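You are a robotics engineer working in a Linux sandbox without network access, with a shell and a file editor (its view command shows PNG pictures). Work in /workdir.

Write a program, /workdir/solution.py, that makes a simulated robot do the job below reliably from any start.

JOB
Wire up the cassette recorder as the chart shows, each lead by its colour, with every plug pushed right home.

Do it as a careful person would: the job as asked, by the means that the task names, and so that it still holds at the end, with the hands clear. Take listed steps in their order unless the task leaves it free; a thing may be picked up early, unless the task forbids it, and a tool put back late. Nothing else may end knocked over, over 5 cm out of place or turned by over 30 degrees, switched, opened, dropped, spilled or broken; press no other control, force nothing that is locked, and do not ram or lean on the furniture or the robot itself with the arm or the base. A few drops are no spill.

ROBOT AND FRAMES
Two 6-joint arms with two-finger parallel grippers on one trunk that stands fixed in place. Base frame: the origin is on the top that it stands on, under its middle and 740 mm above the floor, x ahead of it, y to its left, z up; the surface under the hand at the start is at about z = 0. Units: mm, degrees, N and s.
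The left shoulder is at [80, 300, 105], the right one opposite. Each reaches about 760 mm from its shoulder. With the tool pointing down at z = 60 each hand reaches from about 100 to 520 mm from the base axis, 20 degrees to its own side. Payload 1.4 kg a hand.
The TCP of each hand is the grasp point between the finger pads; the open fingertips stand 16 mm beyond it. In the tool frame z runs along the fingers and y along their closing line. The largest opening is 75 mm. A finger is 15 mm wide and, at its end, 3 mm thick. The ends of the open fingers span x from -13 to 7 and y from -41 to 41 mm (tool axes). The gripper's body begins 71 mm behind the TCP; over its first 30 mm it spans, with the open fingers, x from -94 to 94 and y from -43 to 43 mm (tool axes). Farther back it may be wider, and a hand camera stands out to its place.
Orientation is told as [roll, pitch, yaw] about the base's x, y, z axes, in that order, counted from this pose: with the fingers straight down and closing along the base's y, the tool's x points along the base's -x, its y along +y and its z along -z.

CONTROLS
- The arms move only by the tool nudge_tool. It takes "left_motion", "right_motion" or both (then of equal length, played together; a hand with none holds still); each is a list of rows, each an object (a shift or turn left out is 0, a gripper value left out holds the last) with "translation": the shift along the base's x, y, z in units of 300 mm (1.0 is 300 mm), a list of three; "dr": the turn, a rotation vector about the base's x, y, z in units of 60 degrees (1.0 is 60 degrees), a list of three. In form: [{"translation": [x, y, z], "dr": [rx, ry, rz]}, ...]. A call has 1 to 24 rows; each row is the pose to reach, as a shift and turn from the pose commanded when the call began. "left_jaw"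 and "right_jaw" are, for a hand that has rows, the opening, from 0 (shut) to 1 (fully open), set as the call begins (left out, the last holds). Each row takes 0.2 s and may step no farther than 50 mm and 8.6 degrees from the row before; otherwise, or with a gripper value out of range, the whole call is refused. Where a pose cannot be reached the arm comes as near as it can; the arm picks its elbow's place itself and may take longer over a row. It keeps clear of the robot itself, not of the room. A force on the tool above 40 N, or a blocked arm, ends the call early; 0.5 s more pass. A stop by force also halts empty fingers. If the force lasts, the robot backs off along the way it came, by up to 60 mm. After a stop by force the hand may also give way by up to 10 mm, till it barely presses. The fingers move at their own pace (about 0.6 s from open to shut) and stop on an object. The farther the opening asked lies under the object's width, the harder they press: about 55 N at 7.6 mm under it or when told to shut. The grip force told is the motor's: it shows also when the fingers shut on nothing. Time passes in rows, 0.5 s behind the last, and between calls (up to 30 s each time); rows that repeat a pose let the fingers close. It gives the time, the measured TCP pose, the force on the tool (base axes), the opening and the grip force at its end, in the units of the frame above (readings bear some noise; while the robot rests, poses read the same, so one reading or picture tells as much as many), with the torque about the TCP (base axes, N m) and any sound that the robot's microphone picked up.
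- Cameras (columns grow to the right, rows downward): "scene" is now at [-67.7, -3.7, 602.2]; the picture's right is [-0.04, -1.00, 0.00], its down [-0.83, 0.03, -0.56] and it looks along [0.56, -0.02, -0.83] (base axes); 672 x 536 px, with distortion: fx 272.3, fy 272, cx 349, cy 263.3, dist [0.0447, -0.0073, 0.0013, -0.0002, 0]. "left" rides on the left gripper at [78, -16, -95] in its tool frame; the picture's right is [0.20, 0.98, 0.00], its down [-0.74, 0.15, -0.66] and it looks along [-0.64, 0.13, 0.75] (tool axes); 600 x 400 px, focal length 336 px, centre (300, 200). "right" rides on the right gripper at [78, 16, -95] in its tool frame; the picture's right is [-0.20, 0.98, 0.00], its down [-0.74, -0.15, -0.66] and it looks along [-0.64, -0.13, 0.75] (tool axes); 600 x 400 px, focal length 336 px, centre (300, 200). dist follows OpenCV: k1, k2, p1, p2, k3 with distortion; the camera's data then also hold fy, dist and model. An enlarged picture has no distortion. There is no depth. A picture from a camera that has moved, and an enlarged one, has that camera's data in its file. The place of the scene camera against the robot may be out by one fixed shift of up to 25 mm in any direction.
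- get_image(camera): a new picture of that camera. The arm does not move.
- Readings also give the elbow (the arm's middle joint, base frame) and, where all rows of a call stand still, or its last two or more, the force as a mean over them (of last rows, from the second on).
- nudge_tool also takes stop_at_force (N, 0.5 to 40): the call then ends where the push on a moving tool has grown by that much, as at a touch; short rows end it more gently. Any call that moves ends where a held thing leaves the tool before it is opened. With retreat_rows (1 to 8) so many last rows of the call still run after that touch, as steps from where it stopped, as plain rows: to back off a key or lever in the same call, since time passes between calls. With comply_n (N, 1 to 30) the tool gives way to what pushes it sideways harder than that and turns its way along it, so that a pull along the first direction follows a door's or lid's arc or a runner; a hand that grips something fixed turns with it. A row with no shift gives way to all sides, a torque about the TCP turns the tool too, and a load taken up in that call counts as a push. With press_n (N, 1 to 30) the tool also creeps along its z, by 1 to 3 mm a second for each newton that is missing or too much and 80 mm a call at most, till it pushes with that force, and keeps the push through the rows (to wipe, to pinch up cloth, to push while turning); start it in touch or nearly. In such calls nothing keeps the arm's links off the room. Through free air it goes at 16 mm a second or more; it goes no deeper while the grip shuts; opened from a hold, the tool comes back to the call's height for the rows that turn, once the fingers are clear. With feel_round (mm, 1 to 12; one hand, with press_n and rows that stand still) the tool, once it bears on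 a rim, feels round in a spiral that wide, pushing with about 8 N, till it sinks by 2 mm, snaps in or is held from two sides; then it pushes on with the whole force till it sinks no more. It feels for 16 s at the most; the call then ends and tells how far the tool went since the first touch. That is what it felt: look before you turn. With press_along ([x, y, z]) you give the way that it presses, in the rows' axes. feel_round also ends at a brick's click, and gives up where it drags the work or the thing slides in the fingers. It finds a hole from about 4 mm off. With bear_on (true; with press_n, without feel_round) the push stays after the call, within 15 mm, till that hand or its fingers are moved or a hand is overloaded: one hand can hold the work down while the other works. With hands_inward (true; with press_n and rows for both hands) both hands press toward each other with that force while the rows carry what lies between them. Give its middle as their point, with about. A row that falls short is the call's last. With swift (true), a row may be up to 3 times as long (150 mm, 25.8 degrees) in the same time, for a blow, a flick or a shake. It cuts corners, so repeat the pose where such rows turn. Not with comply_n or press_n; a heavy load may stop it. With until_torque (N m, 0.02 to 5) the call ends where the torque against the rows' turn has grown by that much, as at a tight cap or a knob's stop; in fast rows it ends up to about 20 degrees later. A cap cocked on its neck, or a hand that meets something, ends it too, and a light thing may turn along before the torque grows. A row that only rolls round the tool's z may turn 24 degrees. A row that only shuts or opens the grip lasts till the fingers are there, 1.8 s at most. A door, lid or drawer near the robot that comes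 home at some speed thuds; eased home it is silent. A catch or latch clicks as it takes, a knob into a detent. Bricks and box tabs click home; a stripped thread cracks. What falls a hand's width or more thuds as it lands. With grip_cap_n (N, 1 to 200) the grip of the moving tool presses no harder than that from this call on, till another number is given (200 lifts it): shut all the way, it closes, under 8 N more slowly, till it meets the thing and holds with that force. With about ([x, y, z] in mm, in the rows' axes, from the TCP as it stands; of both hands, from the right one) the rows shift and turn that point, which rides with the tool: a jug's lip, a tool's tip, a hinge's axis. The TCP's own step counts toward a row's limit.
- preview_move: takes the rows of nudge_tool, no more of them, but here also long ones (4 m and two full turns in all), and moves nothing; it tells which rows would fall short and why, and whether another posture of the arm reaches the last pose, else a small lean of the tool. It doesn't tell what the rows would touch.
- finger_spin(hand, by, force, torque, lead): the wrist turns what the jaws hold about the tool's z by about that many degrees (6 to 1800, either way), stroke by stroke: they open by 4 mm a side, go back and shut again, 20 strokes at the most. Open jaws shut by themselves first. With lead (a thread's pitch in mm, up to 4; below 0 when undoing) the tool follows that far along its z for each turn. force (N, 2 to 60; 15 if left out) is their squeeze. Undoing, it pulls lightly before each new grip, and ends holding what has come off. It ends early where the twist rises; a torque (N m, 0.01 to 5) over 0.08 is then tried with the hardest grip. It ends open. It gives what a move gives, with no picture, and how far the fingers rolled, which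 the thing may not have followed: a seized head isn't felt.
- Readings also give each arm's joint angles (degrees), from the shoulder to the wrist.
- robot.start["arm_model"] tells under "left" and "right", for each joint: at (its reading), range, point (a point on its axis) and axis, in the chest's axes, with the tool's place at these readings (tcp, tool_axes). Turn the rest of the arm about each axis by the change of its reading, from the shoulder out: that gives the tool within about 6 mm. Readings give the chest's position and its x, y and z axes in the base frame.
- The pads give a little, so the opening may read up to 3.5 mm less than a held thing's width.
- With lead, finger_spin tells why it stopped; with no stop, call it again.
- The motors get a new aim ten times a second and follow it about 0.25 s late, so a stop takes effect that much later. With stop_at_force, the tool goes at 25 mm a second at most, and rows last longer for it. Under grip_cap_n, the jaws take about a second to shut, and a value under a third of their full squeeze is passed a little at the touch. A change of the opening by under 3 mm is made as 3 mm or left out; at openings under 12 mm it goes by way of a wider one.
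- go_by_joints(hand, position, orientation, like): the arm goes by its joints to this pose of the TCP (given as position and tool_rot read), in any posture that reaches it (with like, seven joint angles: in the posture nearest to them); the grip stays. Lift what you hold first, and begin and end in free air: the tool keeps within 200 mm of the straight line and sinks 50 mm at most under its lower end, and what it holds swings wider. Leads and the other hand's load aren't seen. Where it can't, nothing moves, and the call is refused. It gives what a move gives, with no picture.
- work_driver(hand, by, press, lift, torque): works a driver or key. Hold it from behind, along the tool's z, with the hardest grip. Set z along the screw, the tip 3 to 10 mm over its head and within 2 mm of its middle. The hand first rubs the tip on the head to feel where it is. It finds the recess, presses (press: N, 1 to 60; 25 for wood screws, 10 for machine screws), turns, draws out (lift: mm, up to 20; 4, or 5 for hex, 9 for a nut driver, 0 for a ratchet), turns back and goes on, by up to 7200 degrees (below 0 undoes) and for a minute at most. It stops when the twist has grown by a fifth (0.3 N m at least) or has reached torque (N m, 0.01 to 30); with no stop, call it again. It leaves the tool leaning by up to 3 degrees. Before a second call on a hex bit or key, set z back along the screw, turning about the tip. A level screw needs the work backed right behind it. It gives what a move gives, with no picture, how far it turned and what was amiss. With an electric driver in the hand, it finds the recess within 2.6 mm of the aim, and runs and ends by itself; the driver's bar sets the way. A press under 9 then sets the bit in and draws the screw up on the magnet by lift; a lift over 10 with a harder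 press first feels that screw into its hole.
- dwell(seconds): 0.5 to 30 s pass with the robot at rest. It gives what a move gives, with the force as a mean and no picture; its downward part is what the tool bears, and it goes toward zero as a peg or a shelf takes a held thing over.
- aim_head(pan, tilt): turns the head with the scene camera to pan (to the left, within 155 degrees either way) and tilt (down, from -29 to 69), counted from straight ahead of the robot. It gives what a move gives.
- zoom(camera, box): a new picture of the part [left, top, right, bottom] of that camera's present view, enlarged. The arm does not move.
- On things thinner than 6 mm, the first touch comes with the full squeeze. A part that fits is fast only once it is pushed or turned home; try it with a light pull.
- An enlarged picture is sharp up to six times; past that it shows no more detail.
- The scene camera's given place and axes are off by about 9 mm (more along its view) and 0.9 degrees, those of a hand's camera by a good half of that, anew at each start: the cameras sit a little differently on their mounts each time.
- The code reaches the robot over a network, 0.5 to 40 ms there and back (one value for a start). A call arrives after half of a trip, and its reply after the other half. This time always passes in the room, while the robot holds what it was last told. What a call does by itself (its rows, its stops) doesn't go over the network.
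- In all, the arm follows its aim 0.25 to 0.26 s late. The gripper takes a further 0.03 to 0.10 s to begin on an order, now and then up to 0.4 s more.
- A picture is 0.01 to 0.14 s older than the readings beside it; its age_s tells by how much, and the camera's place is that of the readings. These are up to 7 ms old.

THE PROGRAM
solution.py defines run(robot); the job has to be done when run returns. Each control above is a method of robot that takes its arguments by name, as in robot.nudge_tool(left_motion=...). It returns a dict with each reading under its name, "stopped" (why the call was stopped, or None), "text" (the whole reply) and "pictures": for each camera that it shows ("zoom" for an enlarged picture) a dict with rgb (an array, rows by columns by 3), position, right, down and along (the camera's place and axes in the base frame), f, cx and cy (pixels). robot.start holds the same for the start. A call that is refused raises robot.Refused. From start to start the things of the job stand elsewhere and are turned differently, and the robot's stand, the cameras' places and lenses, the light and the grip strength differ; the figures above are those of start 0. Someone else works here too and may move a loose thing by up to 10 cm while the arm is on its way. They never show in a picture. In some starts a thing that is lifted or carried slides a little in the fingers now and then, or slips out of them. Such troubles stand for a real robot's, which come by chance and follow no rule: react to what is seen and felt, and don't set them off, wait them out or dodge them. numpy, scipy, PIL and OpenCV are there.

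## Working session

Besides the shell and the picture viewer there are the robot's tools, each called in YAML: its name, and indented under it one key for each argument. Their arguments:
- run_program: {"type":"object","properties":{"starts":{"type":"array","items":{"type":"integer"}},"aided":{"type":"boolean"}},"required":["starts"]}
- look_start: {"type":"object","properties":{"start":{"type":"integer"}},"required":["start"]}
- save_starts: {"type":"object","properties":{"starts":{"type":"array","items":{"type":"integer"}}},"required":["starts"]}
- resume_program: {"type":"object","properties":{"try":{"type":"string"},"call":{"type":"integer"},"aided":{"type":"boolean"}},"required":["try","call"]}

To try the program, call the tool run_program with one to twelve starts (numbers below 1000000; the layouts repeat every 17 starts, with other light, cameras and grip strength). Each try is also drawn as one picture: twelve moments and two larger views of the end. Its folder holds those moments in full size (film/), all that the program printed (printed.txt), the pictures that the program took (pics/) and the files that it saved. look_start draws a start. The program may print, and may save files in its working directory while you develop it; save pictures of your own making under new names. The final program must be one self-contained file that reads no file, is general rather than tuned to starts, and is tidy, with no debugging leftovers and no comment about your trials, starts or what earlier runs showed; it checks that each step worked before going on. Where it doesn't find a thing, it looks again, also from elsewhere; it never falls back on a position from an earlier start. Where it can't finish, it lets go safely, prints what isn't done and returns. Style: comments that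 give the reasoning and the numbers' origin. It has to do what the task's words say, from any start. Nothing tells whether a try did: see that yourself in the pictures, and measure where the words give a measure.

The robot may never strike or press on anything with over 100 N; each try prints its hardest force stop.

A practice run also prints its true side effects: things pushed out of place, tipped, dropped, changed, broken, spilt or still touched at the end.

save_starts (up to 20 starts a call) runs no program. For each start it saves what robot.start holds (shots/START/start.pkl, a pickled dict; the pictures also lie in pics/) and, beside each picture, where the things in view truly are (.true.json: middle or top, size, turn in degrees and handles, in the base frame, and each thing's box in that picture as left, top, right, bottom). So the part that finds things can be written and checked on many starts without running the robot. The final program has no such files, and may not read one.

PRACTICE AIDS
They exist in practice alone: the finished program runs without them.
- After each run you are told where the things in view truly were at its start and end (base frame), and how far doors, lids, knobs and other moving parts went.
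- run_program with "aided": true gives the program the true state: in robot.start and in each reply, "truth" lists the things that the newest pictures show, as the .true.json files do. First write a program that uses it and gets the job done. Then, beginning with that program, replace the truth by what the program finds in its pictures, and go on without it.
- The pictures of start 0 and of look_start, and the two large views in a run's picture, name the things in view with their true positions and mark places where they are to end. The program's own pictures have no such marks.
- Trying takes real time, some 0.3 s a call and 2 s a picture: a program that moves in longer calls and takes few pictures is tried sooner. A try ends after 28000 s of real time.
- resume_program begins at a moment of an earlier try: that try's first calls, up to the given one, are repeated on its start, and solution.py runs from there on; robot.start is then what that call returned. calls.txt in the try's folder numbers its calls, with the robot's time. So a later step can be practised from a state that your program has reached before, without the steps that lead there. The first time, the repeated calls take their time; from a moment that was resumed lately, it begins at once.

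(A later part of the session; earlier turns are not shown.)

run_program:
  starts: [25,43,31,41,30,34,37,33,19,21,27,28]

```text
start 25: the program ran to its end; ended at 1049 s after 861 calls; force stops 0; side effects: none; picture: runs/019_start25/film.png
truly, at the start (base frame, mm): white lead middle [167.0, 111.0, 5.0]; white plug middle [270.0, 120.0, 7.0], turned -99.0 degrees; white plug middle [254.0, 62.0, 7.0], turned -101.0 degrees; red lead middle [245.0, 67.0, 3.0]; red plug middle [345.0, 90.0, 6.0], turned -95.0 degrees; red plug middle [340.0, 30.0, 6.0], turned -95.0 degrees; blue lead middle [176.0, 169.0, 3.0]; blue plug middle [258.0, 230.0, 6.0], turned -71.0 degrees; blue plug middle [278.0, 173.0, 6.0], turned -71.0 degrees; green lead middle [180.0, -233.0, 4.0]; green plug middle [281.0, -234.0, 7.0], turned -106.0 degrees; green plug middle [265.0, -292.0, 6.0], turned -108.0 degrees; yellow lead middle [248.0, -46.0, 3.0]; yellow plug middle [344.0, -13.0, 6.0], turned -88.0 degrees; yellow plug middle [346.0, -73.0, 6.0], turned -88.0 degrees; black lead middle [198.0, -167.0, 4.0]
truly, at the end (base frame, mm): white lead middle [303.0, 147.0, 23.0]; white plug middle [393.0, 224.0, 38.0], turned -90.0 degrees; white plug middle [393.0, 69.0, 38.0], turned -90.0 degrees; red lead middle [303.0, 101.0, 20.0]; red plug middle [393.0, 176.0, 38.0], turned -90.0 degrees; red plug middle [393.0, 25.0, 38.0], turned -90.0 degrees; blue lead middle [310.0, 207.0, 21.0]; blue plug middle [393.0, 300.0, 38.0], turned -90.0 degrees; blue plug middle [393.0, 113.0, 38.0], turned -90.0 degrees; green lead middle [330.0, -188.0, 28.0]; green plug middle [393.0, -107.0, 38.0], turned 90.0 degrees; green plug middle [393.0, -304.0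, 38.0], turned -91.0 degrees; yellow lead middle [302.0, -119.0, 16.0]; yellow plug middle [381.0, -22.0, 13.0], turned -63.0 degrees; yellow plug middle [393.0, -165.0, 38.0], turned -90.0 degrees; black lead middle [304.0, -142.0, 23.0]
Not finished: the yellow plug is not home in recorder MIC.

start 43: the program ran to its end; ended at 818 s after 701 calls; force stops 0; side effects: none; picture: runs/019_start43/film.png
truly, at the start (base frame, mm): white lead middle [225.0, 121.0, 3.0]; white plug middle [303.0, 186.0, 6.0], turned -67.0 degrees; white plug middle [326.0, 131.0, 6.0], turned -67.0 degrees; red lead middle [241.0, 33.0, 3.0]; red plug middle [336.0, 71.0, 6.0], turned -86.0 degrees; red plug middle [341.0, 11.0, 6.0], turned -86.0 degrees; blue lead middle [245.0, 328.0, 3.0]; blue plug middle [344.0, 352.0, 6.0], turned -94.0 degrees; blue plug middle [340.0, 292.0, 6.0], turned -94.0 degrees; green lead middle [194.0, -288.0, 3.0]; green plug middle [285.0, -241.0, 6.0], turned -80.0 degrees; green plug middle [295.0, -301.0, 6.0], turned -80.0 degrees; yellow lead middle [201.0, -78.0, 5.0]; yellow plug middle [292.0, -29.0, 6.0], turned -78.0 degrees; yellow plug middle [300.0, -86.0, 6.0], turned -79.0 degrees; black lead middle [217.0, -148.0, 4.0]
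truly, at the end (base frame, mm): white lead middle [304.0, 147.0, 20.0]; white plug middle [393.0, 224.0, 38.0], turned -90.0 degrees; white plug middle [393.0, 69.0, 38.0], turned -90.0 degrees; red lead middle [303.0, 101.0, 21.0]; red plug middle [393.0, 176.0, 38.0], turned -90.0 degrees; red plug middle [393.0, 25.0, 38.0], turned -90.0 degrees; blue lead middle [308.0, 206.0, 25.0]; blue plug middle [393.0, 300.0, 38.0], turned -90.0 degrees; blue plug middle [393.0, 113.0, 38.0], turned -90.0 degrees; green lead middle [310.0, -206.0, 24.0]; green plug middle [393.0, -107.0, 38.0], turned -90.0 degrees; green plug middle [393.0, -304.0, 38.0], turned -90.0 degrees; yellow lead middle [304.0, -96.0, 20.0]; yellow plug middle [393.0, -19.0, 38.0], turned -90.0 degrees; yellow plug middle [393.0, -165.0, 38.0], turned -90.0 degrees; black lead middle [314.0, -142.0, 30.0]
All six leads are plugged in and home.

start 31: the program ran to its end; ended at 1442 s after 1186 calls; force stops 0; side effects: none; picture: runs/019_start31/film.png
truly, at the start (base frame, mm): white lead middle [212.0, 130.0, 5.0]; white plug middle [314.0, 137.0, 6.0], turned -104.0 degrees; white plug middle [299.0, 79.0, 6.0], turned -105.0 degrees; red lead middle [241.0, -4.0, 3.0]; red plug middle [339.0, 26.0, 6.0], turned -90.0 degrees; red plug middle [339.0, -34.0, 6.0], turned -90.0 degrees; blue lead middle [188.0, 191.0, 4.0]; blue plug middle [265.0, 262.0, 6.0], turned -63.0 degrees; blue plug middle [286.0, 206.0, 7.0], turned -63.0 degrees; green lead middle [170.0, -305.0, 3.0]; green plug middle [264.0, -267.0, 6.0], turned -85.0 degrees; green plug middle [269.0, -327.0, 6.0], turned -85.0 degrees; yellow lead middle [186.0, -110.0, 3.0]; yellow plug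 middle [270.0, -51.0, 6.0], turned -73.0 degrees; yellow plug middle [288.0, -109.0, 6.0], turned -73.0 degrees; black lead middle [234.0, -143.0, 4.0]
truly, at the end (base frame, mm): white lead middle [307.0, 111.0, 21.0]; white plug middle [393.0, 174.0, 38.0], turned -90.0 degrees; white plug middle [393.0, 19.0, 38.0], turned -91.0 degrees; red lead middle [303.0, 50.0, 21.0]; red plug middle [393.0, 126.0, 38.0], turned -90.0 degrees; red plug middle [393.0, -25.0, 38.0], turned -90.0 degrees; blue lead middle [283.0, 211.0, 14.0]; blue plug middle [393.0, 250.0, 38.0], turned -90.0 degrees; blue plug middle [272.0, 214.0, 10.0], turned -95.0 degrees; green lead middle [322.0, -239.0, 19.0]; green plug middle [393.0, -157.0, 38.0], turned -91.0 degrees; green plug middle [393.0, -354.0, 38.0], turned -91.0 degrees; yellow lead middle [304.0, -139.0, 21.0]; yellow plug middle [393.0, -69.0, 38.0], turned -90.0 degrees; yellow plug middle [393.0, -215.0, 38.0], turned -91.0 degrees; black lead middle [329.0, -190.0, 23.0]
Not finished: the blue plug is not home in recorder OUT L.

start 41: the program ran to its end; ended at 777 s after 639 calls; force stops 0; side effects: none; picture: runs/019_start41/film.png
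truly, at the start (base frame, mm): white lead middle [169.0, -51.0, 3.0]; white plug middle [266.0, -20.0, 6.0], turned -89.0 degrees; white plug middle [267.0, -80.0, 6.0], turned -89.0 degrees; red lead middle [254.0, -106.0, 4.0]; red plug middle [350.0, -78.0, 6.0], turned -88.0 degrees; red plug middle [352.0, -138.0, 6.0], turned -88.0 degrees; blue lead middle [238.0, 106.0, 3.0]; blue plug middle [297.0, 189.0, 6.0], turned -52.0 degrees; blue plug middle [333.0, 142.0, 6.0], turned -52.0 degrees; green lead middle [254.0, -365.0, 3.0]; green plug middle [350.0, -401.0, 6.0], turned -128.0 degrees; green plug middle [313.0, -448.0, 6.0], turned -128.0 degrees; yellow lead middle [186.0, -185.0, 3.0]; yellow plug middle [283.0, -151.0, 6.0], turned -88.0 degrees; yellow plug middle [285.0, -211.0, 6.0], turned -88.0 degrees; black lead middle [262.0, -261.0, 3.0]
truly, at the end (base frame, mm): white lead middle [304.0, -4.0, 21.0]; white plug middle [393.0, 74.0, 38.0], turned -90.0 degrees; white plug middle [393.0, -81.0, 38.0], turned -90.0 degrees; red lead middle [304.0, -44.0, 20.0]; red plug middle [393.0, 26.0, 38.0], turned -90.0 degrees; red plug middle [393.0, -125.0, 38.0], turned -90.0 degrees; blue lead middle [308.0, 57.0, 24.0]; blue plug middle [393.0, 150.0, 38.0], turned -91.0 degrees; blue plug middle [393.0, -37.0, 38.0], turned -90.0 degrees; green lead middle [279.0, -313.0, 13.0]; green plug middle [393.0, -257.0, 38.0], turned -90.0 degrees; green plug middle [312.0, -444.0, 7.0], turned -149.0 degrees; yellow lead middle [302.0, -241.0, 21.0]; yellow plug middle [393.0, -169.0, 38.0], turned -90.0 degrees; yellow plug middle [393.0, -315.0, 38.0], turned -90.0 degrees; black lead middle [307.0, -294.0, 18.0]
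Not finished: the green plug is not home in right speaker.

start 30: the program ran to its end; ended at 784 s after 665 calls; force stops 0; side effects: none; picture: runs/019_start30/film.png
truly, at the start (base frame, mm): white lead middle [236.0, 121.0, 3.0]; white plug middle [337.0, 148.0, 6.0], turned -108.0 degrees; white plug middle [318.0, 91.0, 6.0], turned -108.0 degrees; red lead middle [254.0, 2.0, 3.0]; red plug middle [348.0, 43.0, 6.0], turned -83.0 degrees; red plug middle [355.0, -16.0, 6.0], turned -83.0 degrees; blue lead middle [129.0, 129.0, 3.0]; blue plug middle [219.0, 176.0, 6.0], turned -80.0 degrees; blue plug middle [230.0, 117.0, 6.0], turned -80.0 degrees; green lead middle [178.0, -350.0, 3.0]; green plug middle [260.0, -289.0, 6.0], turned -71.0 degrees; green plug middle [280.0, -346.0, 6.0], turned -71.0 degrees; yellow lead middle [199.0, -85.0, 3.0]; yellow plug middle [299.0, -67.0, 6.0], turned -96.0 degrees; yellow plug middle [292.0, -127.0, 6.0], turned -97.0 degrees; black lead middle [204.0, -164.0, 3.0]
truly, at the end (base frame, mm): white lead middle [310.0, 79.0, 21.0]; white plug middle [393.0, 174.0, 38.0], turned -90.0 degrees; white plug middle [393.0, 19.0, 38.0], turned -90.0 degrees; red lead middle [303.0, 56.0, 22.0]; red plug middle [393.0, 126.0, 38.0], turned -90.0 degrees; red plug middle [393.0, -25.0, 38.0], turned -90.0 degrees; blue lead middle [309.0, 158.0, 22.0]; blue plug middle [393.0, 250.0, 38.0], turned -90.0 degrees; blue plug middle [393.0, 63.0, 38.0], turned -90.0 degrees; green lead middle [310.0, -256.0, 26.0]; green plug middle [393.0, -157.0, 38.0], turned -90.0 degrees; green plug middle [393.0, -354.0, 38.0], turned -90.0 degrees; yellow lead middle [303.0, -142.0, 20.0];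 yellow plug middle [393.0, -69.0, 38.0], turned -90.0 degrees; yellow plug middle [393.0, -215.0, 38.0], turned -90.0 degrees; black lead middle [306.0, -196.0, 20.0]
All six leads are plugged in and home.

start 34: the program ran to its end; ended at 725 s after 600 calls; force stops 0; side effects: none; picture: runs/019_start34/film.png
truly, at the start (base frame, mm): white lead middle [229.0, 98.0, 3.0]; white plug middle [316.0, 151.0, 6.0], turned -76.0 degrees; white plug middle [331.0, 93.0, 6.0], turned -76.0 degrees; red lead middle [215.0, -8.0, 3.0]; red plug middle [310.0, 31.0, 6.0], turned -85.0 degrees; red plug middle [315.0, -28.0, 6.0], turned -85.0 degrees; blue lead middle [177.0, 239.0, 3.0]; blue plug middle [276.0, 262.0, 6.0], turned -94.0 degrees; blue plug middle [272.0, 202.0, 6.0], turned -94.0 degrees; green lead middle [245.0, -361.0, 3.0]; green plug middle [324.0, -298.0, 6.0], turned -69.0 degrees; green plug middle [346.0, -353.0, 6.0], turned -69.0 degrees; yellow lead middle [227.0, -121.0, 3.0]; yellow plug middle [318.0, -75.0, 6.0], turned -81.0 degrees; yellow plug middle [328.0, -134.0, 6.0], turned -81.0 degrees; black lead middle [196.0, -199.0, 3.0]
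truly, at the end (base frame, mm): white lead middle [304.0, 97.0, 20.0]; white plug middle [393.0, 174.0, 38.0], turned -90.0 degrees; white plug middle [393.0, 19.0, 38.0], turned -90.0 degrees; red lead middle [303.0, 51.0, 21.0]; red plug middle [393.0, 126.0, 38.0], turned -90.0 degrees; red plug middle [393.0, -25.0, 38.0], turned -90.0 degrees; blue lead middle [308.0, 157.0, 25.0]; blue plug middle [393.0, 250.0, 38.0], turned -90.0 degrees; blue plug middle [393.0, 63.0, 38.0], turned -90.0 degrees; green lead middle [310.0, -255.0, 25.0]; green plug middle [393.0, -157.0, 38.0], turned -90.0 degrees; green plug middle [393.0, -354.0, 38.0], turned -90.0 degrees; yellow lead middle [303.0, -142.0, 20.0]; yellow plug middle [393.0, -69.0, 38.0], turned -90.0 degrees; yellow plug middle [393.0, -215.0, 38.0], turned -90.0 degrees; black lead middle [306.0, -196.0, 19.0]
All six leads are plugged in and home.

start 37: the program ran to its end; ended at 719 s after 583 calls; force stops 0; side effects: none; picture: runs/019_start37/film.png
truly, at the start (base frame, mm): white lead middle [168.0, 211.0, 3.0]; white plug middle [269.0, 224.0, 6.0], turned -100.0 degrees; white plug middle [259.0, 165.0, 6.0], turned -100.0 degrees; red lead middle [210.0, 83.0, 3.0]; red plug middle [305.0, 120.0, 6.0], turned -86.0 degrees; red plug middle [309.0, 61.0, 6.0], turned -86.0 degrees; blue lead middle [187.0, 322.0, 3.0]; blue plug middle [283.0, 355.0, 6.0], turned -88.0 degrees; blue plug middle [285.0, 295.0, 6.0], turned -88.0 degrees; green lead middle [196.0, -233.0, 3.0]; green plug middle [297.0, -219.0, 6.0], turned -99.0 degrees; green plug middle [288.0, -278.0, 6.0], turned -99.0 degrees; yellow lead middle [215.0, -3.0, 3.0]; yellow plug middle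 [315.0, 20.0, 6.0], turned -94.0 degrees; yellow plug middle [310.0, -40.0, 6.0], turned -94.0 degrees; black lead middle [235.0, -121.0, 3.0]
truly, at the end (base frame, mm): white lead middle [304.0, 196.0, 20.0]; white plug middle [393.0, 274.0, 38.0], turned -90.0 degrees; white plug middle [393.0, 119.0, 38.0], turned -90.0 degrees; red lead middle [303.0, 151.0, 21.0]; red plug middle [393.0, 226.0, 38.0], turned -90.0 degrees; red plug middle [393.0, 75.0, 38.0], turned -91.0 degrees; blue lead middle [308.0, 257.0, 25.0]; blue plug middle [393.0, 350.0, 38.0], turned -90.0 degrees; blue plug middle [393.0, 163.0, 38.0], turned -90.0 degrees; green lead middle [310.0, -156.0, 25.0]; green plug middle [393.0, -57.0, 38.0], turned -90.0 degrees; green plug middle [393.0, -254.0, 38.0], turned -91.0 degrees; yellow lead middle [303.0, -42.0, 20.0]; yellow plug middle [393.0, 31.0, 38.0], turned -90.0 degrees; yellow plug middle [393.0, -115.0, 38.0], turned -91.0 degrees; black lead middle [306.0, -97.0, 20.0]
All six leads are plugged in and home.

start 33: the program ran to its end; ended at 657 s after 558 calls; force stops 0; side effects: none; picture: runs/019_start33/film.png
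truly, at the start (base frame, mm): white lead middle [177.0, 85.0, 3.0]; white plug middle [264.0, 137.0, 6.0], turned -77.0 degrees; white plug middle [278.0, 78.0, 6.0], turned -77.0 degrees; red lead middle [222.0, 0.0, 3.0]; red plug middle [319.0, 31.0, 6.0], turned -89.0 degrees; red plug middle [320.0, -29.0, 6.0], turned -89.0 degrees; blue lead middle [242.0, 227.0, 3.0]; blue plug middle [342.0, 247.0, 6.0], turned -96.0 degrees; blue plug middle [336.0, 187.0, 6.0], turned -96.0 degrees; green lead middle [170.0, -294.0, 3.0]; green plug middle [272.0, -300.0, 6.0], turned -111.0 degrees; green plug middle [251.0, -356.0, 6.0], turned -111.0 degrees; yellow lead middle [205.0, -85.0, 3.0]; yellow plug middle [307.0, -82.0, 6.0], turned -106.0 degrees; yellow plug middle [291.0, -140.0, 6.0], turned -106.0 degrees; black lead middle [240.0, -243.0, 3.0]
truly, at the end (base frame, mm): white lead middle [304.0, 97.0, 20.0]; white plug middle [393.0, 174.0, 38.0], turned -90.0 degrees; white plug middle [393.0, 19.0, 38.0], turned -90.0 degrees; red lead middle [303.0, 51.0, 21.0]; red plug middle [393.0, 126.0, 38.0], turned -90.0 degrees; red plug middle [393.0, -25.0, 38.0], turned -90.0 degrees; blue lead middle [308.0, 156.0, 25.0]; blue plug middle [393.0, 250.0, 38.0], turned -89.0 degrees; blue plug middle [393.0, 63.0, 38.0], turned -90.0 degrees; green lead middle [310.0, -256.0, 26.0]; green plug middle [393.0, -157.0, 38.0], turned -89.0 degrees; green plug middle [393.0, -354.0, 38.0], turned -90.0 degrees; yellow lead middle [303.0, -142.0, 20.0]; yellow plug middle [393.0, -69.0, 38.0], turned -90.0 degrees; yellow plug middle [393.0, -215.0, 38.0], turned -90.0 degrees; black lead middle [306.0, -189.0, 23.0]
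All six leads are plugged in and home.

start 19: the program ran to its end; ended at 674 s after 562 calls; force stops 0; side effects: none; picture: runs/019_start19/film.png
truly, at the start (base frame, mm): white lead middle [216.0, 208.0, 3.0]; white plug middle [305.0, 258.0, 6.0], turned -78.0 degrees; white plug middle [317.0, 199.0, 6.0], turned -78.0 degrees; red lead middle [222.0, 76.0, 3.0]; red plug middle [310.0, 129.0, 6.0], turned -76.0 degrees; red plug middle [324.0, 71.0, 6.0], turned -76.0 degrees; blue lead middle [212.0, 315.0, 3.0]; blue plug middle [293.0, 376.0, 6.0], turned -70.0 degrees; blue plug middle [313.0, 319.0, 6.0], turned -70.0 degrees; green lead middle [252.0, -248.0, 3.0]; green plug middle [338.0, -193.0, 6.0], turned -75.0 degrees; green plug middle [354.0, -251.0, 6.0], turned -75.0 degrees; yellow lead middle [221.0, -14.0, 3.0]; yellow plug middle [317.0, 22.0, 6.0], turned -87.0 degrees; yellow plug middle [321.0, -38.0, 6.0], turned -87.0 degrees; black lead middle [149.0, -58.0, 4.0]
truly, at the end (base frame, mm): white lead middle [304.0, 196.0, 20.0]; white plug middle [393.0, 274.0, 38.0], turned -90.0 degrees; white plug middle [393.0, 119.0, 38.0], turned -90.0 degrees; red lead middle [303.0, 151.0, 21.0]; red plug middle [393.0, 226.0, 38.0], turned -90.0 degrees; red plug middle [393.0, 75.0, 38.0], turned -90.0 degrees; blue lead middle [308.0, 257.0, 25.0]; blue plug middle [393.0, 350.0, 38.0], turned -90.0 degrees; blue plug middle [393.0, 163.0, 38.0], turned -90.0 degrees; green lead middle [311.0, -155.0, 23.0]; green plug middle [393.0, -57.0, 38.0], turned -90.0 degrees; green plug middle [393.0, -254.0, 38.0], turned -90.0 degrees; yellow lead middle [307.0, -58.0, 21.0]; yellow plug middle [393.0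, 31.0, 38.0], turned -90.0 degrees; yellow plug middle [393.0, -115.0, 38.0], turned -90.0 degrees; black lead middle [310.0, -79.0, 22.0]
Not finished: the black plug is not home in recorder DC.

start 21: the program ran to its end; ended at 708 s after 601 calls; force stops 0; side effects: none; picture: runs/019_start21/film.png
truly, at the start (base frame, mm): white lead middle [169.0, 125.0, 3.0]; white plug middle [270.0, 140.0, 6.0], turned -99.0 degrees; white plug middle [261.0, 81.0, 6.0], turned -99.0 degrees; red lead middle [159.0, 29.0, 3.0]; red plug middle [261.0, 40.0, 6.0], turned -101.0 degrees; red plug middle [249.0, -19.0, 6.0], turned -101.0 degrees; blue lead middle [183.0, 243.0, 3.0]; blue plug middle [285.0, 243.0, 6.0], turned -108.0 degrees; blue plug middle [267.0, 185.0, 6.0], turned -108.0 degrees; green lead middle [206.0, -335.0, 3.0]; green plug middle [303.0, -305.0, 6.0], turned -90.0 degrees; green plug middle [303.0, -365.0, 6.0], turned -90.0 degrees; yellow lead middle [151.0, -121.0, 3.0]; yellow plug middle [239.0, -69.0, 6.0], turned -77.0 degrees; yellow plug middle [253.0, -127.0, 6.0], turned -77.0 degrees; black lead middle [208.0, -194.0, 3.0]
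truly, at the end (base frame, mm): white lead middle [254.0, 97.0, 20.0]; white plug middle [343.0, 174.0, 38.0], turned -90.0 degrees; white plug middle [343.0, 19.0, 38.0], turned -90.0 degrees; red lead middle [253.0, 51.0, 21.0]; red plug middle [343.0, 126.0, 38.0], turned -90.0 degrees; red plug middle [343.0, -25.0, 38.0], turned -90.0 degrees; blue lead middle [258.0, 156.0, 25.0]; blue plug middle [343.0, 250.0, 38.0], turned -90.0 degrees; blue plug middle [343.0, 63.0, 38.0], turned -90.0 degrees; green lead middle [260.0, -255.0, 25.0]; green plug middle [343.0, -157.0, 38.0], turned -90.0 degrees; green plug middle [343.0, -354.0, 38.0], turned -90.0 degrees; yellow lead middle [253.0, -142.0, 20.0]; yellow plug middle [343.0, -69.0, 38.0], turned -90.0 degrees; yellow plug middle [343.0, -215.0, 38.0], turned -90.0 degrees; black lead middle [256.0, -197.0, 21.0]
All six leads are plugged in and home.

start 27: the program ran to its end; ended at 1671 s after 1321 calls; force stops 0; side effects: none; picture: runs/019_start27/film.png
truly, at the start (base frame, mm): white lead middle [168.0, 26.0, 4.0]; white plug middle [259.0, 72.0, 6.0], turned -81.0 degrees; white plug middle [268.0, 12.0, 7.0], turned -81.0 degrees; red lead middle [249.0, 26.0, 3.0]; red plug middle [348.0, 52.0, 6.0], turned -93.0 degrees; red plug middle [345.0, -8.0, 6.0], turned -93.0 degrees; blue lead middle [231.0, 240.0, 3.0]; blue plug middle [328.0, 272.0, 6.0], turned -89.0 degrees; blue plug middle [329.0, 212.0, 6.0], turned -89.0 degrees; green lead middle [175.0, -373.0, 3.0]; green plug middle [258.0, -313.0, 6.0], turned -71.0 degrees; green plug middle [277.0, -370.0, 6.0], turned -71.0 degrees; yellow lead middle [195.0, -104.0, 3.0]; yellow plug middle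 [286.0, -59.0, 6.0], turned -81.0 degrees; yellow plug middle [296.0, -118.0, 6.0], turned -81.0 degrees; black lead middle [258.0, -214.0, 3.0]
truly, at the end (base frame, mm): white lead middle [295.0, 107.0, 22.0]; white plug middle [393.0, 174.0, 38.0], turned -90.0 degrees; white plug middle [358.0, 53.0, 9.0], turned -125.0 degrees; red lead middle [307.0, 66.0, 20.0]; red plug middle [393.0, 126.0, 38.0], turned -91.0 degrees; red plug middle [393.0, -25.0, 38.0], turned -90.0 degrees; blue lead middle [309.0, 159.0, 20.0]; blue plug middle [393.0, 250.0, 38.0], turned -90.0 degrees; blue plug middle [393.0, 63.0, 38.0], turned -91.0 degrees; green lead middle [311.0, -256.0, 24.0]; green plug middle [393.0, -157.0, 38.0], turned -90.0 degrees; green plug middle [393.0, -354.0, 38.0], turned -90.0 degrees; yellow lead middle [302.0, -142.0, 22.0]; yellow plug middle [393.0, -69.0, 38.0], turned -90.0 degrees; yellow plug middle [393.0, -215.0, 38.0], turned -90.0 degrees; black lead middle [306.0, -196.0, 20.0]
Not finished: the white plug is not home in recorder IN L.

start 28: the program ran to its end; ended at 735 s after 617 calls; force stops 0; side effects: none; picture: runs/019_start28/film.png
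truly, at the start (base frame, mm): white lead middle [173.0, 12.0, 3.0]; white plug middle [273.0, 34.0, 6.0], turned -95.0 degrees; white plug middle [268.0, -26.0, 6.0], turned -95.0 degrees; red lead middle [254.0, -89.0, 3.0]; red plug middle [344.0, -40.0, 6.0], turned -79.0 degrees; red plug middle [356.0, -99.0, 6.0], turned -79.0 degrees; blue lead middle [223.0, 155.0, 3.0]; blue plug middle [325.0, 159.0, 6.0], turned -105.0 degrees; blue plug middle [309.0, 101.0, 6.0], turned -105.0 degrees; green lead middle [150.0, -435.0, 3.0]; green plug middle [236.0, -381.0, 6.0], turned -75.0 degrees; green plug middle [251.0, -439.0, 6.0], turned -75.0 degrees; yellow lead middle [206.0, -227.0, 3.0]; yellow plug middle [302.0, -190.0, 6.0], turned -86.0 degrees; yellow plug middle [306.0, -250.0, 6.0], turned -86.0 degrees; black lead middle [166.0, -345.0, 3.0]
truly, at the end (base frame, mm): white lead middle [304.0, -4.0, 21.0]; white plug middle [393.0, 74.0, 38.0], turned -90.0 degrees; white plug middle [393.0, -81.0, 38.0], turned -90.0 degrees; red lead middle [304.0, -50.0, 20.0]; red plug middle [393.0, 26.0, 38.0], turned -90.0 degrees; red plug middle [393.0, -125.0, 38.0], turned -90.0 degrees; blue lead middle [308.0, 57.0, 24.0]; blue plug middle [393.0, 150.0, 38.0], turned -90.0 degrees; blue plug middle [393.0, -37.0, 38.0], turned -90.0 degrees; green lead middle [310.0, -356.0, 25.0]; green plug middle [393.0, -257.0, 38.0], turned -91.0 degrees; green plug middle [393.0, -454.0, 38.0], turned -90.0 degrees; yellow lead middle [303.0, -242.0, 20.0]; yellow plug middle [393.0, -169.0, 38.0], turned -90.0 degrees; yellow plug middle [393.0, -315.0, 38.0], turned -90.0 degrees; black lead middle [305.0, -296.0, 22.0]
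All six leads are plugged in and home.
```

```bash
cd /workdir && cat src/p1_geom.py src/p4_arm.py src/p5_hand.py
```

```text
import functools
import itertools

import cv2
import numpy as np
from scipy import ndimage
from scipy.optimize import least_squares, minimize
from scipy.spatial.transform import Rotation


class GiveUp(Exception):
    """The job can't be finished, for the reason given."""


# ---------------------------------------------------------------- geometry

X, Y, Z = np.eye(3)


def turn(rotvec_deg):
    return Rotation.from_rotvec(rotvec_deg, degrees=True).as_matrix()


def rotvec(matrix):
    return Rotation.from_matrix(matrix).as_rotvec(degrees=True)


def heading(yaw):
    return np.array([np.cos(np.radians(yaw)), np.sin(np.radians(yaw)), 0.0])


def wrap(angle):
    return (angle + 180.0) % 360.0 - 180.0


def unit(v):
    return v / np.maximum(np.linalg.norm(v, axis=-1, keepdims=True), 1e-9)


class Pose:
    """A rigid motion: x -> R x + p."""

    def __init__(self, R, p):
        self.R, self.p = np.asarray(R, float), np.asarray(p, float)

    def __call__(self, points):
        return np.asarray(points, float) @ self.R.T + self.p

    def __matmul__(self, other):
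        return Pose(self.R @ other.R, self(other.p))

    def inv(self):
        return Pose(self.R.T, -self.R.T @ self.p)

    def nudged(self, six):
        """Shifted by six[:3] (mm) and turned about its own place by six[3:] (degrees)."""
        return Pose(turn(six[3:6]) @ self.R, self.p + six[:3])


class View:
    """A pinhole picture with the camera's pose in some frame."""

    def __init__(self, rgb, f, centre, pose):
        self.rgb, self.f, self.centre, self.pose = rgb, f, np.asarray(centre, float), pose

    @classmethod
    def of(cls, picture):
        axes = np.column_stack([picture["right"], picture["down"], picture["along"]])
        pose = Pose(Rotation.from_matrix(axes).as_matrix(), picture["position"])
        # The given centre counts from the picture's corner, array indices from a pixel's middle.
        centre = [picture["cx"] - 0.5, picture["cy"] - 0.5]
        return cls(np.asarray(picture["rgb"], np.float32), picture["f"], centre, pose)

    def at(self, pose):
        return View(self.rgb, self.f, self.centre, pose)

    def project(self, points):
        local = (np.asarray(points, float) - self.pose.p) @ self.pose.R
        return self.centre + self.f * local[..., :2] / np.maximum(local[..., 2:], 1e-3)

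    def hit(self, pixels, axis, level):
        """Where the pixels' rays meet the plane on which that coordinate has that value."""
        flat = (np.asarray(pixels, float) - self.centre) / self.f
        rays = np.concatenate([flat, np.ones_like(flat[..., :1])], -1) @ self.pose.R.T
        return self.pose.p + rays * ((level - self.pose.p[axis]) / rays[..., axis:axis + 1])

    def margin(self, pixels):
        """How far the pixels lie inside the picture."""
        size = np.array(self.rgb.shape[1::-1]) - 1
        return np.minimum(pixels, size - pixels).min(-1)


def sample(image, pixels):
    """Bilinear values of an image at an array of (column, row) places."""
    flat = np.clip(pixels, -9, 9999).reshape(-1, 2).astype(np.float32)
    rows = -(-len(flat) // 1024)
    padded = np.resize(flat, (rows, 1024, 2))
    values = cv2.remap(image, padded, None, cv2.INTER_LINEAR, borderMode=cv2.BORDER_REPLICATE)
    values = values.reshape((rows * 1024,) + image.shape[2:])[:len(flat)]
    return values.reshape(pixels.shape[:-1] + image.shape[2:])


class Grid:
    """Even points on a plane, onto which pictures are laid to undo their perspective."""

    def __init__(self, origin, across, down, size, step):
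        self.origin, self.step = np.asarray(origin, float), step
        self.axes = np.array([across, down], float)
        self.shape = (int(size[1] / step), int(size[0] / step))

    def point(self, pixels):
        return self.origin + self.step * np.asarray(pixels, float) @ self.axes

    def pixel(self, points):
        return (np.asarray(points, float) - self.origin) @ self.axes.T / self.step

    def paint(self, views):
        """The colours on the grid, each from the view that has it farthest from its border."""
        points = self.point(np.dstack(np.indices(self.shape)[::-1]))
        image, best = np.zeros(self.shape + (3,), np.float32), np.zeros(self.shape)
        for view in views:
            pixels = view.project(points)
            margin = view.margin(pixels)
            better = margin > best
            if better.any():
                image[better] = sample(view.rgb, pixels[better])
                best[better] = margin[better]
        return image, best > 1


def grey(rgb):
    return rgb.mean(-1).astype(np.float32)


def peak(score, row, col):
    """A maximum's place to a fraction of a pixel, as (column, row)."""
    def offset(a, b, c):
        return float(np.clip((a - c) / min(2 * (a - 2 * b + c), -1e-9), -1, 1))
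    return np.array([col + offset(*score[row, col - 1:col + 2]),
                     row + offset(*score[row - 1:row + 2, col])])


# ---------------------------------------------------------------- the arms

TOOL_DOWN = np.diag([-1.0, 1.0, -1.0])
JOINTS = [0, 1, 3, 4, 5, 6]  # the third of the seven readings belongs to no joint
STIFFNESS = np.array([80, 80, 80, 10, 10, 10.0])  # N m for each radian that a joint is held off its aim


def tool_axes(lean, yaw):
    """The tool with its fingers leaning forward by that much, toward that heading."""
    return turn(yaw * Z) @ turn(-lean * Y) @ TOOL_DOWN


class Stopped(Exception):
    """A move ended early: by force, by a plug's slipping out or at the arm's reach."""


class Arm:
    """One arm in the frame of its own readings."""

    def __init__(self, robot, side):
        self.robot, self.side = robot, side
        self.model = robot.start["arm_model"][side]
        self.chest = Pose(np.transpose(robot.start["chest axes"]), robot.start["chest position"])
        self.take(robot.start)
        self.aim, self.jaw = self.read, self.width  # what the motors were last told

    def take(self, reply):
        angles = Rotation.from_euler("xyz", reply[self.side + "_tool_rot"], degrees=True)
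        self.read = Pose(angles.as_matrix() @ TOOL_DOWN, reply[self.side + "_position"])
        self.joints = np.array(reply[self.side + "_joint angles"])[JOINTS]
        self.force = np.array(reply[self.side + "_ft_force"])
        self.width = reply[self.side + "_gripper_width"]
        self.reply = reply

    def chain(self, joints):
        """The tool's pose at these joint angles, and each joint's axis and a point on it."""
        carried, axes, points = self.chest, [], []
        for angle, i in zip(joints, JOINTS):
            axis, point = unit(np.array(self.model["axis"][i])), np.array(self.model["point"][i])
            axes.append(carried.R @ axis)
            points.append(carried(point))
            R = turn(axis * (angle - self.model["at"][i]))
            carried = carried @ Pose(R, point - R @ point)
        tool = Pose(Rotation.from_matrix(np.transpose(self.model["tool_axes"])).as_matrix(),
                    self.model["tcp"])
        return carried @ tool, np.array(axes), np.array(points)

    def solve(self, pose):
        """The joint angles for a pose, nearest to the present ones."""
        joints = self.joints.copy()
        for _ in range(12):
            tool, axes, points = self.chain(joints)
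            jacobian = np.vstack([np.radians(np.cross(axes, tool.p - points)).T, axes.T])
            step = np.linalg.lstsq(jacobian, np.r_[pose.p - tool.p, rotvec(pose.R @ tool.R.T)], rcond=1e-4)[0]
            joints += step / max(1, abs(step).max() / 15)
            if abs(step).max() < 1e-3:
                break
        return joints

    def rows(self, poses):
        return [{"translation": ((pose.p - self.aim.p) / 300).tolist(),
                 "dr": (rotvec(pose.R @ self.aim.R.T) / 60).tolist()} for pose in poses]

    def send(self, poses, jaw=None):
        """Go through these poses, with the jaws at that opening (mm)."""
        path = []
        for pose in poses:
            path += self.line(path[-1] if path else self.aim, pose, 45)
        for first in range(0, len(path), 24):
            batch = path[first:first + 24]
            request = {self.side + "_motion": self.rows(batch)}
            if jaw is not None:
                request[self.side + "_jaw"], self.jaw = jaw / 75, jaw
            try:
                reply = self.robot.nudge_tool(**request)
            except self.robot.Refused as refusal:
                raise Stopped from refusal
            self.take(reply)
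            if reply["stopped"] or self.side + " hand out of reach" in reply["text"]:
                DBG('stop', None, None, (self.side, reply["stopped"], [l for l in reply['text'].split('\n') if 'reach' in l], self.force))
                self.aim = self.read
                raise Stopped
            self.aim = batch[-1]

    def reaches(self, poses):
        reply = self.robot.preview_move(**{self.side + "_motion": self.rows(poses)})
        return self.side + " hand would fall short" not in reply

    @staticmethod
    def line(start, end, step):
        """Poses from one to the other, in steps under a row's 50 mm and 8.6 degrees."""
        twist = rotvec(end.R @ start.R.T)
        count = int(np.ceil(max(np.linalg.norm(end.p - start.p) / step, np.linalg.norm(twist) / 7, 1)))
        return [start.nudged(np.r_[end.p - start.p, twist] * k / count) for k in range(1, count + 1)]

    def move(self, pose, step=30.0, jaw=None):
        self.send(self.line(self.aim, pose, step) + [pose], jaw)

    def trembling(self, poses, sizes):
        """The poses with all joints swung to and fro by these sizes (degrees).  Each joint swings in
        the sense that makes the swings cancel best at the fingers."""
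        tool, axes, points = self.chain(self.solve(poses[-1]))
        senses = np.array(list(itertools.product((1, -1), repeat=6)))
        sense = senses[np.linalg.norm(senses @ np.cross(axes, tool(25 * Z) - points), axis=1).argmin()]
        swings = np.asarray(sizes) * (-1.0) ** np.arange(len(poses))
        return [self.chain(self.solve(pose) + swing * sense)[0] for pose, swing in zip(poses, swings)]

    def settle(self, pose, step=30.0, jaw=None):
        """Go to a pose in free air.  Friction holds each joint up to half a degree off its aim, which
        is 3 mm at the fingers; a fading shake leaves them there to about half a millimetre.  What is
        left is sag, or the robot's own backing off after a stop, so commands count from there on."""
        shake = self.trembling([pose] * 8, np.linspace(1.0, 0.2, 8))
        self.send(self.line(self.aim, pose, step) + shake + [pose], jaw)
        self.aim = self.read

    def creep(self, poses):
        """Go through poses close together, trembling so that no joint sticks and lags behind."""
        self.send(self.trembling(poses, 0.5) + poses[-1:])

    def strained(self, pose, point, force):
        """The command with which the arm, held at that pose, pushes with that force at that point.
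        A command that merely lay beyond the pose would fold the soft wrist and push askew."""
        joints = self.solve(pose)
        _, axes, points = self.chain(joints)
        give = np.degrees(np.cross(axes, point - points) / 1000 / STIFFNESS[:, None])  # for each newton
        # The robot stops as blocked where a joint is 28.6 degrees off its aim.  Before the wrist's pitch
        # comes to that, the push is tilted down, toward the line of the fingers.
        pitch = give[3] @ force
        force = force - (pitch - np.clip(pitch, -25.5, 25.5)) / give[3, 2] * Z
        return self.chain(joints + give @ force)[0]


# One finger's outline as the hand's camera sees it, in the tool frame with y from its inner face:
# down the outer edge, across the tip and up the front edge, which flares forward.
FINGER = np.array([[6, 11.8, -20], [6, 7.6, -10], [6, 5.8, 0], [6, 4.2, 9], [6, 3.1, 16], [6, 0, 16],
                   [-4.5, 0, 16], [-13.6, 0, 6], [-22.8, 0, -6]])


def camera_offset(view, width):
    """How far a hand's camera sits off its given place, by the fingers in its view (tool frame)."""
    shares = (np.arange(5)[:, None, None] + 0.5) / 5
    steps = np.diff(FINGER, axis=0)
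    points = (FINGER[:-1] + shares * steps + width / 2 * Y).reshape(-1, 3)
    along = np.tile(unit(steps), (5, 1))
    points, along = np.r_[points, points * [1, -1, 1]], np.r_[along, along * [1, -1, 1]]
    normal = unit(view.project(points + along) - view.project(points))[:, ::-1] * [1, -1]

    def scorer(gap):
        image = np.log(cv2.GaussianBlur(view.rgb, (0, 0), gap / 2) + 20)

        def score(shifts):
            pixels = view.project(points - shifts[:, None])
            step = sample(image, pixels + gap * normal) - sample(image, pixels - gap * normal)
            return np.tanh(np.linalg.norm(step, axis=-1) / 0.5).mean(-1)
        return score
    millimetre = view.f / 130  # in pixels, at the fingers' distance
    sideways, depths = np.arange(-14, 14.1, 0.8), np.arange(-18, 18.1, 2)
    shifts = np.array(list(itertools.product(sideways, sideways, depths))) @ view.pose.R.T
    rough, fine = shifts[scorer(0.8 * millimetre)(shifts).argmax()], scorer(0.3 * millimetre)
    best = minimize(lambda shift: -fine(shift[None])[0], rough, method="Nelder-Mead",
                    options={"initial_simplex": rough + 0.7 * np.eye(4, 3, -1), "xatol": 0.03})
    return best.x, -best.fun


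def behind_fingers(points, eye, width):
    """Which points (tool frame) the fingers hide from that place."""
    rays = points[:, None] + np.arange(0.5, 60)[:, None] * unit(eye - points)[:, None]
    x, y, z = rays[..., 0], abs(rays[..., 1]) - width / 2, rays[..., 2]
    thick = np.interp(z, FINGER[:5, 2], FINGER[:5, 1])
    return ((y > 0.3) & (y < thick) & (z < 16) & (x < 6) & (x > -4.5 - 0.9 * (16 - z))).any(1)


def fit_held(view, colour, guess):
    """The pose of a plug between the fingers, from a view of its back and a rough pose, all in the
    tool frame; and how well it matched.  The flat pads leave it free only to slide and to pitch."""
    points, along, _ = plug_edges(colour, guess.inv()(view.pose.p), 0.8)
    clear = ~behind_fingers(guess(points), view.pose.p, 2 * RADIUS)
    points, along = points[clear] + BODY * X, along[clear]
    back = guess(-BODY * X)
    sight = back - view.pose.p
    normal = unit(view.project(guess(points + along - BODY * X)) - view.project(guess(points - BODY * X)))
    normal = normal[:, ::-1] * [1, -1]
    # The slides: along the line of sight, sideways and up.  The pitch is about the body's back.
    slides = np.array([unit(sight), Y, guess.R[:, 2]])

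    def scorer(width, weights):
        gap = width * view.f / np.linalg.norm(sight)
        image = np.log(cv2.GaussianBlur(view.rgb, (0, 0), 0.6 * gap) + 20)
        used = weights > 0

        def score(shifts, pitch):
            turned = points[used] @ (turn(pitch * Y) @ guess.R).T
            pixels = view.project(back + (shifts @ slides)[:, None] + turned)
            step = sample(image, pixels + gap * normal[used]) - sample(image, pixels - gap * normal[used])
            edge = np.tanh(np.linalg.norm(step, axis=-1) / 0.3) @ weights[used] / weights.sum()
            # It lies midway between the pads, and about as the table held it under the fingertips, but
            # its cable may have raised its back.
            moved = shifts @ slides
            unlikely = 0.003 * (moved @ guess.R[:, 2]) ** 2 + (0.001 if pitch < 0 else 0.0004) * pitch ** 2
            return edge - 0.02 * (back + moved)[:, 1] ** 2 - unlikely
        return score
    rear = (abs(points[:, 0]) < 1.5) * 1.0
    shifts = np.array(list(itertools.product(np.arange(-15, 9.1, 1.5), np.arange(-2, 2.1, 0.25),
                                             np.arange(-5, 5.1, 0.25))))
    shift = shifts[scorer(0.25, rear)(shifts, 0).argmax()]
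    score = scorer(0.15, np.where(points[:, 0] > BODY - 1.5, 2.0, 1.0))
    pitch = max(np.arange(-12, 12.1, 0.4), key=lambda pitch: score(shift[None], pitch)[0])
    start = np.r_[shift, pitch]
    best = minimize(lambda x: -score(x[None, :3], x[3])[0], start, method="Nelder-Mead",
                    options={"initial_simplex": start + np.eye(5, 4, -1) * [1.5, 0.15, 0.15, 0.5], "xatol": 0.02})
    R = turn(best.x[3] * Y) @ guess.R
    return Pose(R, back + best.x[:3] @ slides + BODY * R[:, 0]), -best.fun


class Hand:
    """An arm in the rack frame, with its readings put right by what its camera sees."""

    def __init__(self, robot, side):
        self.robot, self.side, self.arm = robot, side, Arm(robot, side)
        self.out = 1 if side == "left" else -1  # the way along y that is its own side
        self.lens = View.of(robot.start["pictures"][side])
        self.mount = self.arm.read.inv() @ self.lens.pose
        self.base = Pose(np.eye(3), np.zeros(3))  # the base frame in the rack frame
        self.faces = None
        self.looks = []  # each look's pose as read, and the error: true less read, a turn and a shift

    def error(self, pose):
        """The readings' error as the look nearest to that pose showed it, and the doubt in it (mm):
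        the joints' play, and the error's drift of about 5 mm for every 100 mm of way."""
        if not self.looks:
            return Pose(np.eye(3), np.zeros(3)), 15.0
        ways = [np.linalg.norm(at.p - pose.p) + 3 * np.linalg.norm(rotvec(at.R @ pose.R.T))
                for at, _ in self.looks]
        # The play shifts from move to move, so the last look counts if it was anywhere near.
        best = -1 if ways[-1] < min(ways) + 40 else int(np.argmin(ways))
        return self.looks[best][1], min(2.5 + 0.05 * ways[best], 12)

    @property
    def pose(self):
        read = self.base @ self.arm.read
        error = self.error(read)[0]
        return Pose(error.R @ read.R, read.p + error.p)

    @property
    def holding(self):
        return self.arm.jaw == 0 and self.arm.width > 2

    @property
    def holding_body(self):
        return self.holding and abs(self.arm.width - 11.7) < 1.2  # what a plug reads as between its flats

    def aim_for(self, pose):
        """The command that brings the tool to that true pose."""
        error = self.error(pose)[0]
        return self.base.inv() @ Pose(error.R.T @ pose.R, pose.p - error.p)

    def go(self, pose, step=30.0, jaw=None):
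        self.arm.move(self.aim_for(pose), step, jaw)

    def settle(self, pose, step=30.0):
        self.arm.settle(self.aim_for(pose), step)

    def set_jaw(self, jaw):
        """Open or shut the jaws, and wait the second that they may take."""
        self.arm.send([self.arm.aim] * 5, jaw)

    def picture(self, box=None):
        """A view of the hand's camera, with the pose that it is believed to have."""
        if box is None:
            picture = self.robot.get_image(camera=self.side)["pictures"][self.side]
        else:
            picture = self.robot.zoom(camera=self.side, box=box)["pictures"]["zoom"]
        return View.of(picture).at(self.pose @ self.mount)

    def close_up(self, point, half_width):
        """An enlarged view about a point of the rack frame, that wide (mm) to each side."""
        box = zoom_box(self.lens.at(self.pose @ self.mount), point, half_width)
        return self.picture(box)

    def calibrate(self):
        """Put the camera's given place right by the open fingers.  Gives how well they matched."""
        view = self.close_up(self.pose.p, 62)
        shift, score = camera_offset(view.at(self.mount), self.arm.width)
        self.mount = Pose(self.mount.R, self.mount.p + shift)
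        return score

    def sighted(self):
        """The tool's true pose by the devices' fronts, or None if they weren't found."""
        camera = self.faces.locate(self.picture(), self.error(self.base @ self.arm.read)[1])
        DBG('look', None, None, (self.side, self.pose.p, len(self.faces.good), camera and (camera @ self.mount.inv()).p - self.pose.p), quiet=bool(camera))
        return camera and camera @ self.mount.inv()

    def look(self):
        """Put the readings right by the devices' fronts.  Tells whether they were found."""
        tool, read = self.sighted(), self.base @ self.arm.read
        if tool:
            self.looks.append((tool, Pose(tool.R @ read.R.T, tool.p - read.p)))
        return bool(tool)

    def held(self, colour, guess):
        """The pose in the tool frame of the plug in the fingers, or None if none is held squarely."""
        view = self.close_up(self.pose(guess(-20 * X)), 24).at(self.mount)
        plug, score = fit_held(view, colour, guess)
        back = view.project(plug([(-BODY, y, z) for y in range(-4, 5, 2) for z in range(-4, 5, 2)]))
        # The hand's camera sets its own exposure, so it doesn't tell black from white.
        gaps = tint_gaps(sample(view.rgb, back))
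        own = gaps[colour if colour in TINTS else "grey"]
        share = np.mean(own <= np.min([gap for name, gap in gaps.items() if name != "table"], 0))
        DBG('held', (view, colour), plug, (plug.p @ tool_axes(46, 0).T, round(rotvec(plug.R @ tool_axes(46, 0))[1], 1), round(float(score), 2), round(float(share), 2), self.arm.width))
        # Good holds score 0.5 to 0.8.  A plug at the very tips of the fingers would fold under the push.
        moved = guess.inv() @ plug
        square = moved.p[2] > -3 and abs(rotvec(moved.R)[1]) < 8
        return plug if self.holding_body and score > 0.41 and share > 0.4 and square else None

    def pushing(self, pose, point, force):
        """The command with which the tool, held at that pose, pushes a point of its own along the rack's x."""
        aim = self.aim_for(pose)
        return self.arm.strained(aim, aim(point), force * aim.R @ pose.R.T @ X)

    def park(self, wide=350):
        """From above the devices' tops up and aside, where the arm hides nothing from the scene camera."""
        arm, goal = self.arm, Pose(tool_axes(55, 10 * self.out), [290, wide * self.out, 280])
        # Leaning far near the shoulder, the arm would meet itself: then it goes by way of an upright pose.
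        upright = Pose(tool_axes(10, 0), [*arm.read.p[:2], 230])
        for path in ([goal], [upright, goal], [upright, Pose(upright.R, goal.p), goal]):
            try:
                if arm.reaches(path):
                    return arm.send(path + [goal])
            except Stopped:
                pass
        raise GiveUp(f"the {self.side} arm could not be parked")


def zoom_box(camera, point, half_width):
    """The box of a camera's picture that shows that much (mm) to each side of a point."""
    size = np.array(camera.rgb.shape[1::-1])
    depth = max((np.asarray(point) - camera.pose.p) @ camera.pose.R[:, 2], 1)
    half = np.clip(camera.f * half_width / depth, size[0] / 12, size[0] / 2) * size / size[0]
    centre = np.clip(camera.project(point), half, size - half)
    return np.r_[centre - half, centre + half].astype(int).tolist()


def scene_zoom(robot, camera, point, half_width):
    """An enlarged scene picture about a point of the frame in which the camera is given."""
    box = zoom_box(camera, point, half_width)
    return View.of(robot.zoom(camera="scene", box=box)["pictures"]["zoom"]).at(camera.pose)
```

```bash
cd /workdir && python3 sm.py 019_start25 | cut -c1-260
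```

```text
== 019_start25
21 T0+12 9(-46,-76,2)r c0.0/0 r3.29 H(27 -10 0 0.73) E(4.6 0.3 0.1) P24/25N:-0.1
57 T1+11 0(-136,231,20)l c0.0/0 r2.99 H(27 -10 -0 0.66) E(4.7 -0.2 0.3) P20/22N:0.8
92 T2+10 3(-108,159,-52)l c0.01/0 r2.68 H(28 -10 0 0.61) E(5.1 -0.1 0.2) P20/21N:0.5
126 T3+9 1(-123,116,-10)l c0.21/0 r2.41 H(28 -10 0 0.55) L2.2 L1.5 E(6.5 -0. 0.2) P20/24N:0.3
164 T4+8 2(-48,86,-4)l c0.14/0 r2.26 H(25 -10 1 0.70) E(5.2 -0.2 0.2) P20/21N:0.7
198 T5+7 5(-49,20,-26)l c0.04/0 r2.66 H(27 -10 0 0.66) L2.1 L1.3 E(7.2 0. 0.1) P20/20N:0.3
235 T6+6 7(-99,-134,5)r c0.13/0 r1.69 H(27 -10 0 0.59) E(3.4 0.2 0.2) P20/20N:0.1
268 T7+5 10(-73,-218,-28)r c0.25/0 r1.69 H(27 -10 0 0.61) L3.7 L2.4 L1.8 E(2.3 -0.1 -0.7) P24/24N:0.2
305 T8+4 6(-40,-9,55)r c0.43/0 r1.98 d(-0.2 2.1) SLIDE[-10 0 0] H(22 -11 8 0.64) ASIDE[6 -65. -8. 43]
330 T8+4 6(-67,-11,58)r c0.19/np.int640 r1.93 H(27 -4 -1 0.51) E(2.9 -0.2 1.5) P32/35N:10.9
364 T9+3 !6:13.8 PROUD[6 left 0] d(-1.5 1.8) W0.0
384 T9+3 !6:14.1 PROUD[6 left 1] W0.0
404 T9+3 !6:13.5 PROUD[6 left 2] d(-1.1 4.4) W0.0
424 T9+3 !6:13.9 PROUD[6 left 3] d(-1. 4.2) W0.0
444 T9+3 !6:13.8 PROUD[6 left 4] d(0.2 2.5) W0.0
464 T9+3 !6:13.7 PROUD[6 False 5] 11(-138,-316,-72)N c0.0/0 r1.44 SHIFT[11 right -137.6 -316.2 -72 -95. -329.8 -59 -14 -25. 0. 21.0] LF LF d(1.2 -0.2 blind)
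487 T9+3 !6:14.0 PROUD[6 False 5] 11(-95,-327,-59)r c0.03/0 r1.08 LF LF d(0.5 -1.3 blind) H(31 -10 1 0.59) E(6.2 0.1 0.1) P20/17N:-1.1
520 T9+3 6(-8,-16,32)N c0.26/np.int640 r2.63 SHIFT[6 left -8.5 -15.7 32 -65. -28. 17 -14 -46. 0. 31.0] SLIDE[-40 0 0]
543 T9+3 6(-61,-25,44)r c0.17/np.int640 r2.51 H(28 -8 2 0.48) L1.9 E(3.8 -0.1 -0.8) P32/34N:10.0
579 T10+2 !6:13.8 PROUD[6 False 5] 4(-100,58,-59)l c0.31/0 r2.12 SLIDE[-20 10 0] H(26 -4 -2 0.48) L1.3 E(5.3 -0. -0.7) P20/20N:-1.1
612 T11+1 !6:14.0 PROUD[6 False 5] 8(-51,-294,-75)r c0.89/0 r1.43 d(0.3 3.5) SLIDE[-20 0 0] H(23 -5 2 0.40) ASIDE[8 -50. -267. 3]
636 T11+1 !6:13.6 PROUD[6 False 5] 8(-28,-280,-2)r c0.12/np.int640 r0.36 SLIDE[-20 0 0] H(41 -9 0 0.37 s0.32) ASIDE[8 -65. -247. 17]
660 T11+1 !6:13.6 PROUD[6 False 5] 8(-55,-261,27)r c0.21/np.int640 r0.21 d(-3.8 1.9) H(31 -8 4 0.37 s0.68) ASIDE[8 -95. -237. 36]
684 T11+1 !6:13.7 PROUD[6 False 5] 8(-82,-261,24)r c0.1/np.int640 r0.1 d(-1.1 2.6) H(32 -14 6 0.47) ASIDE[8 -95. -237. 36]
708 T11+1 !6:8.7 PROUD[6 False 5] 8(-84,-251,6)r c0.02/np.int641 r0.02 H(24 -10 0 0.54) L1.3 E(6. 0.1 0.3) P20/20N:-0.1
740 T12+0 !6:13.6 PROUD[6 False 5] poses loose 0
```

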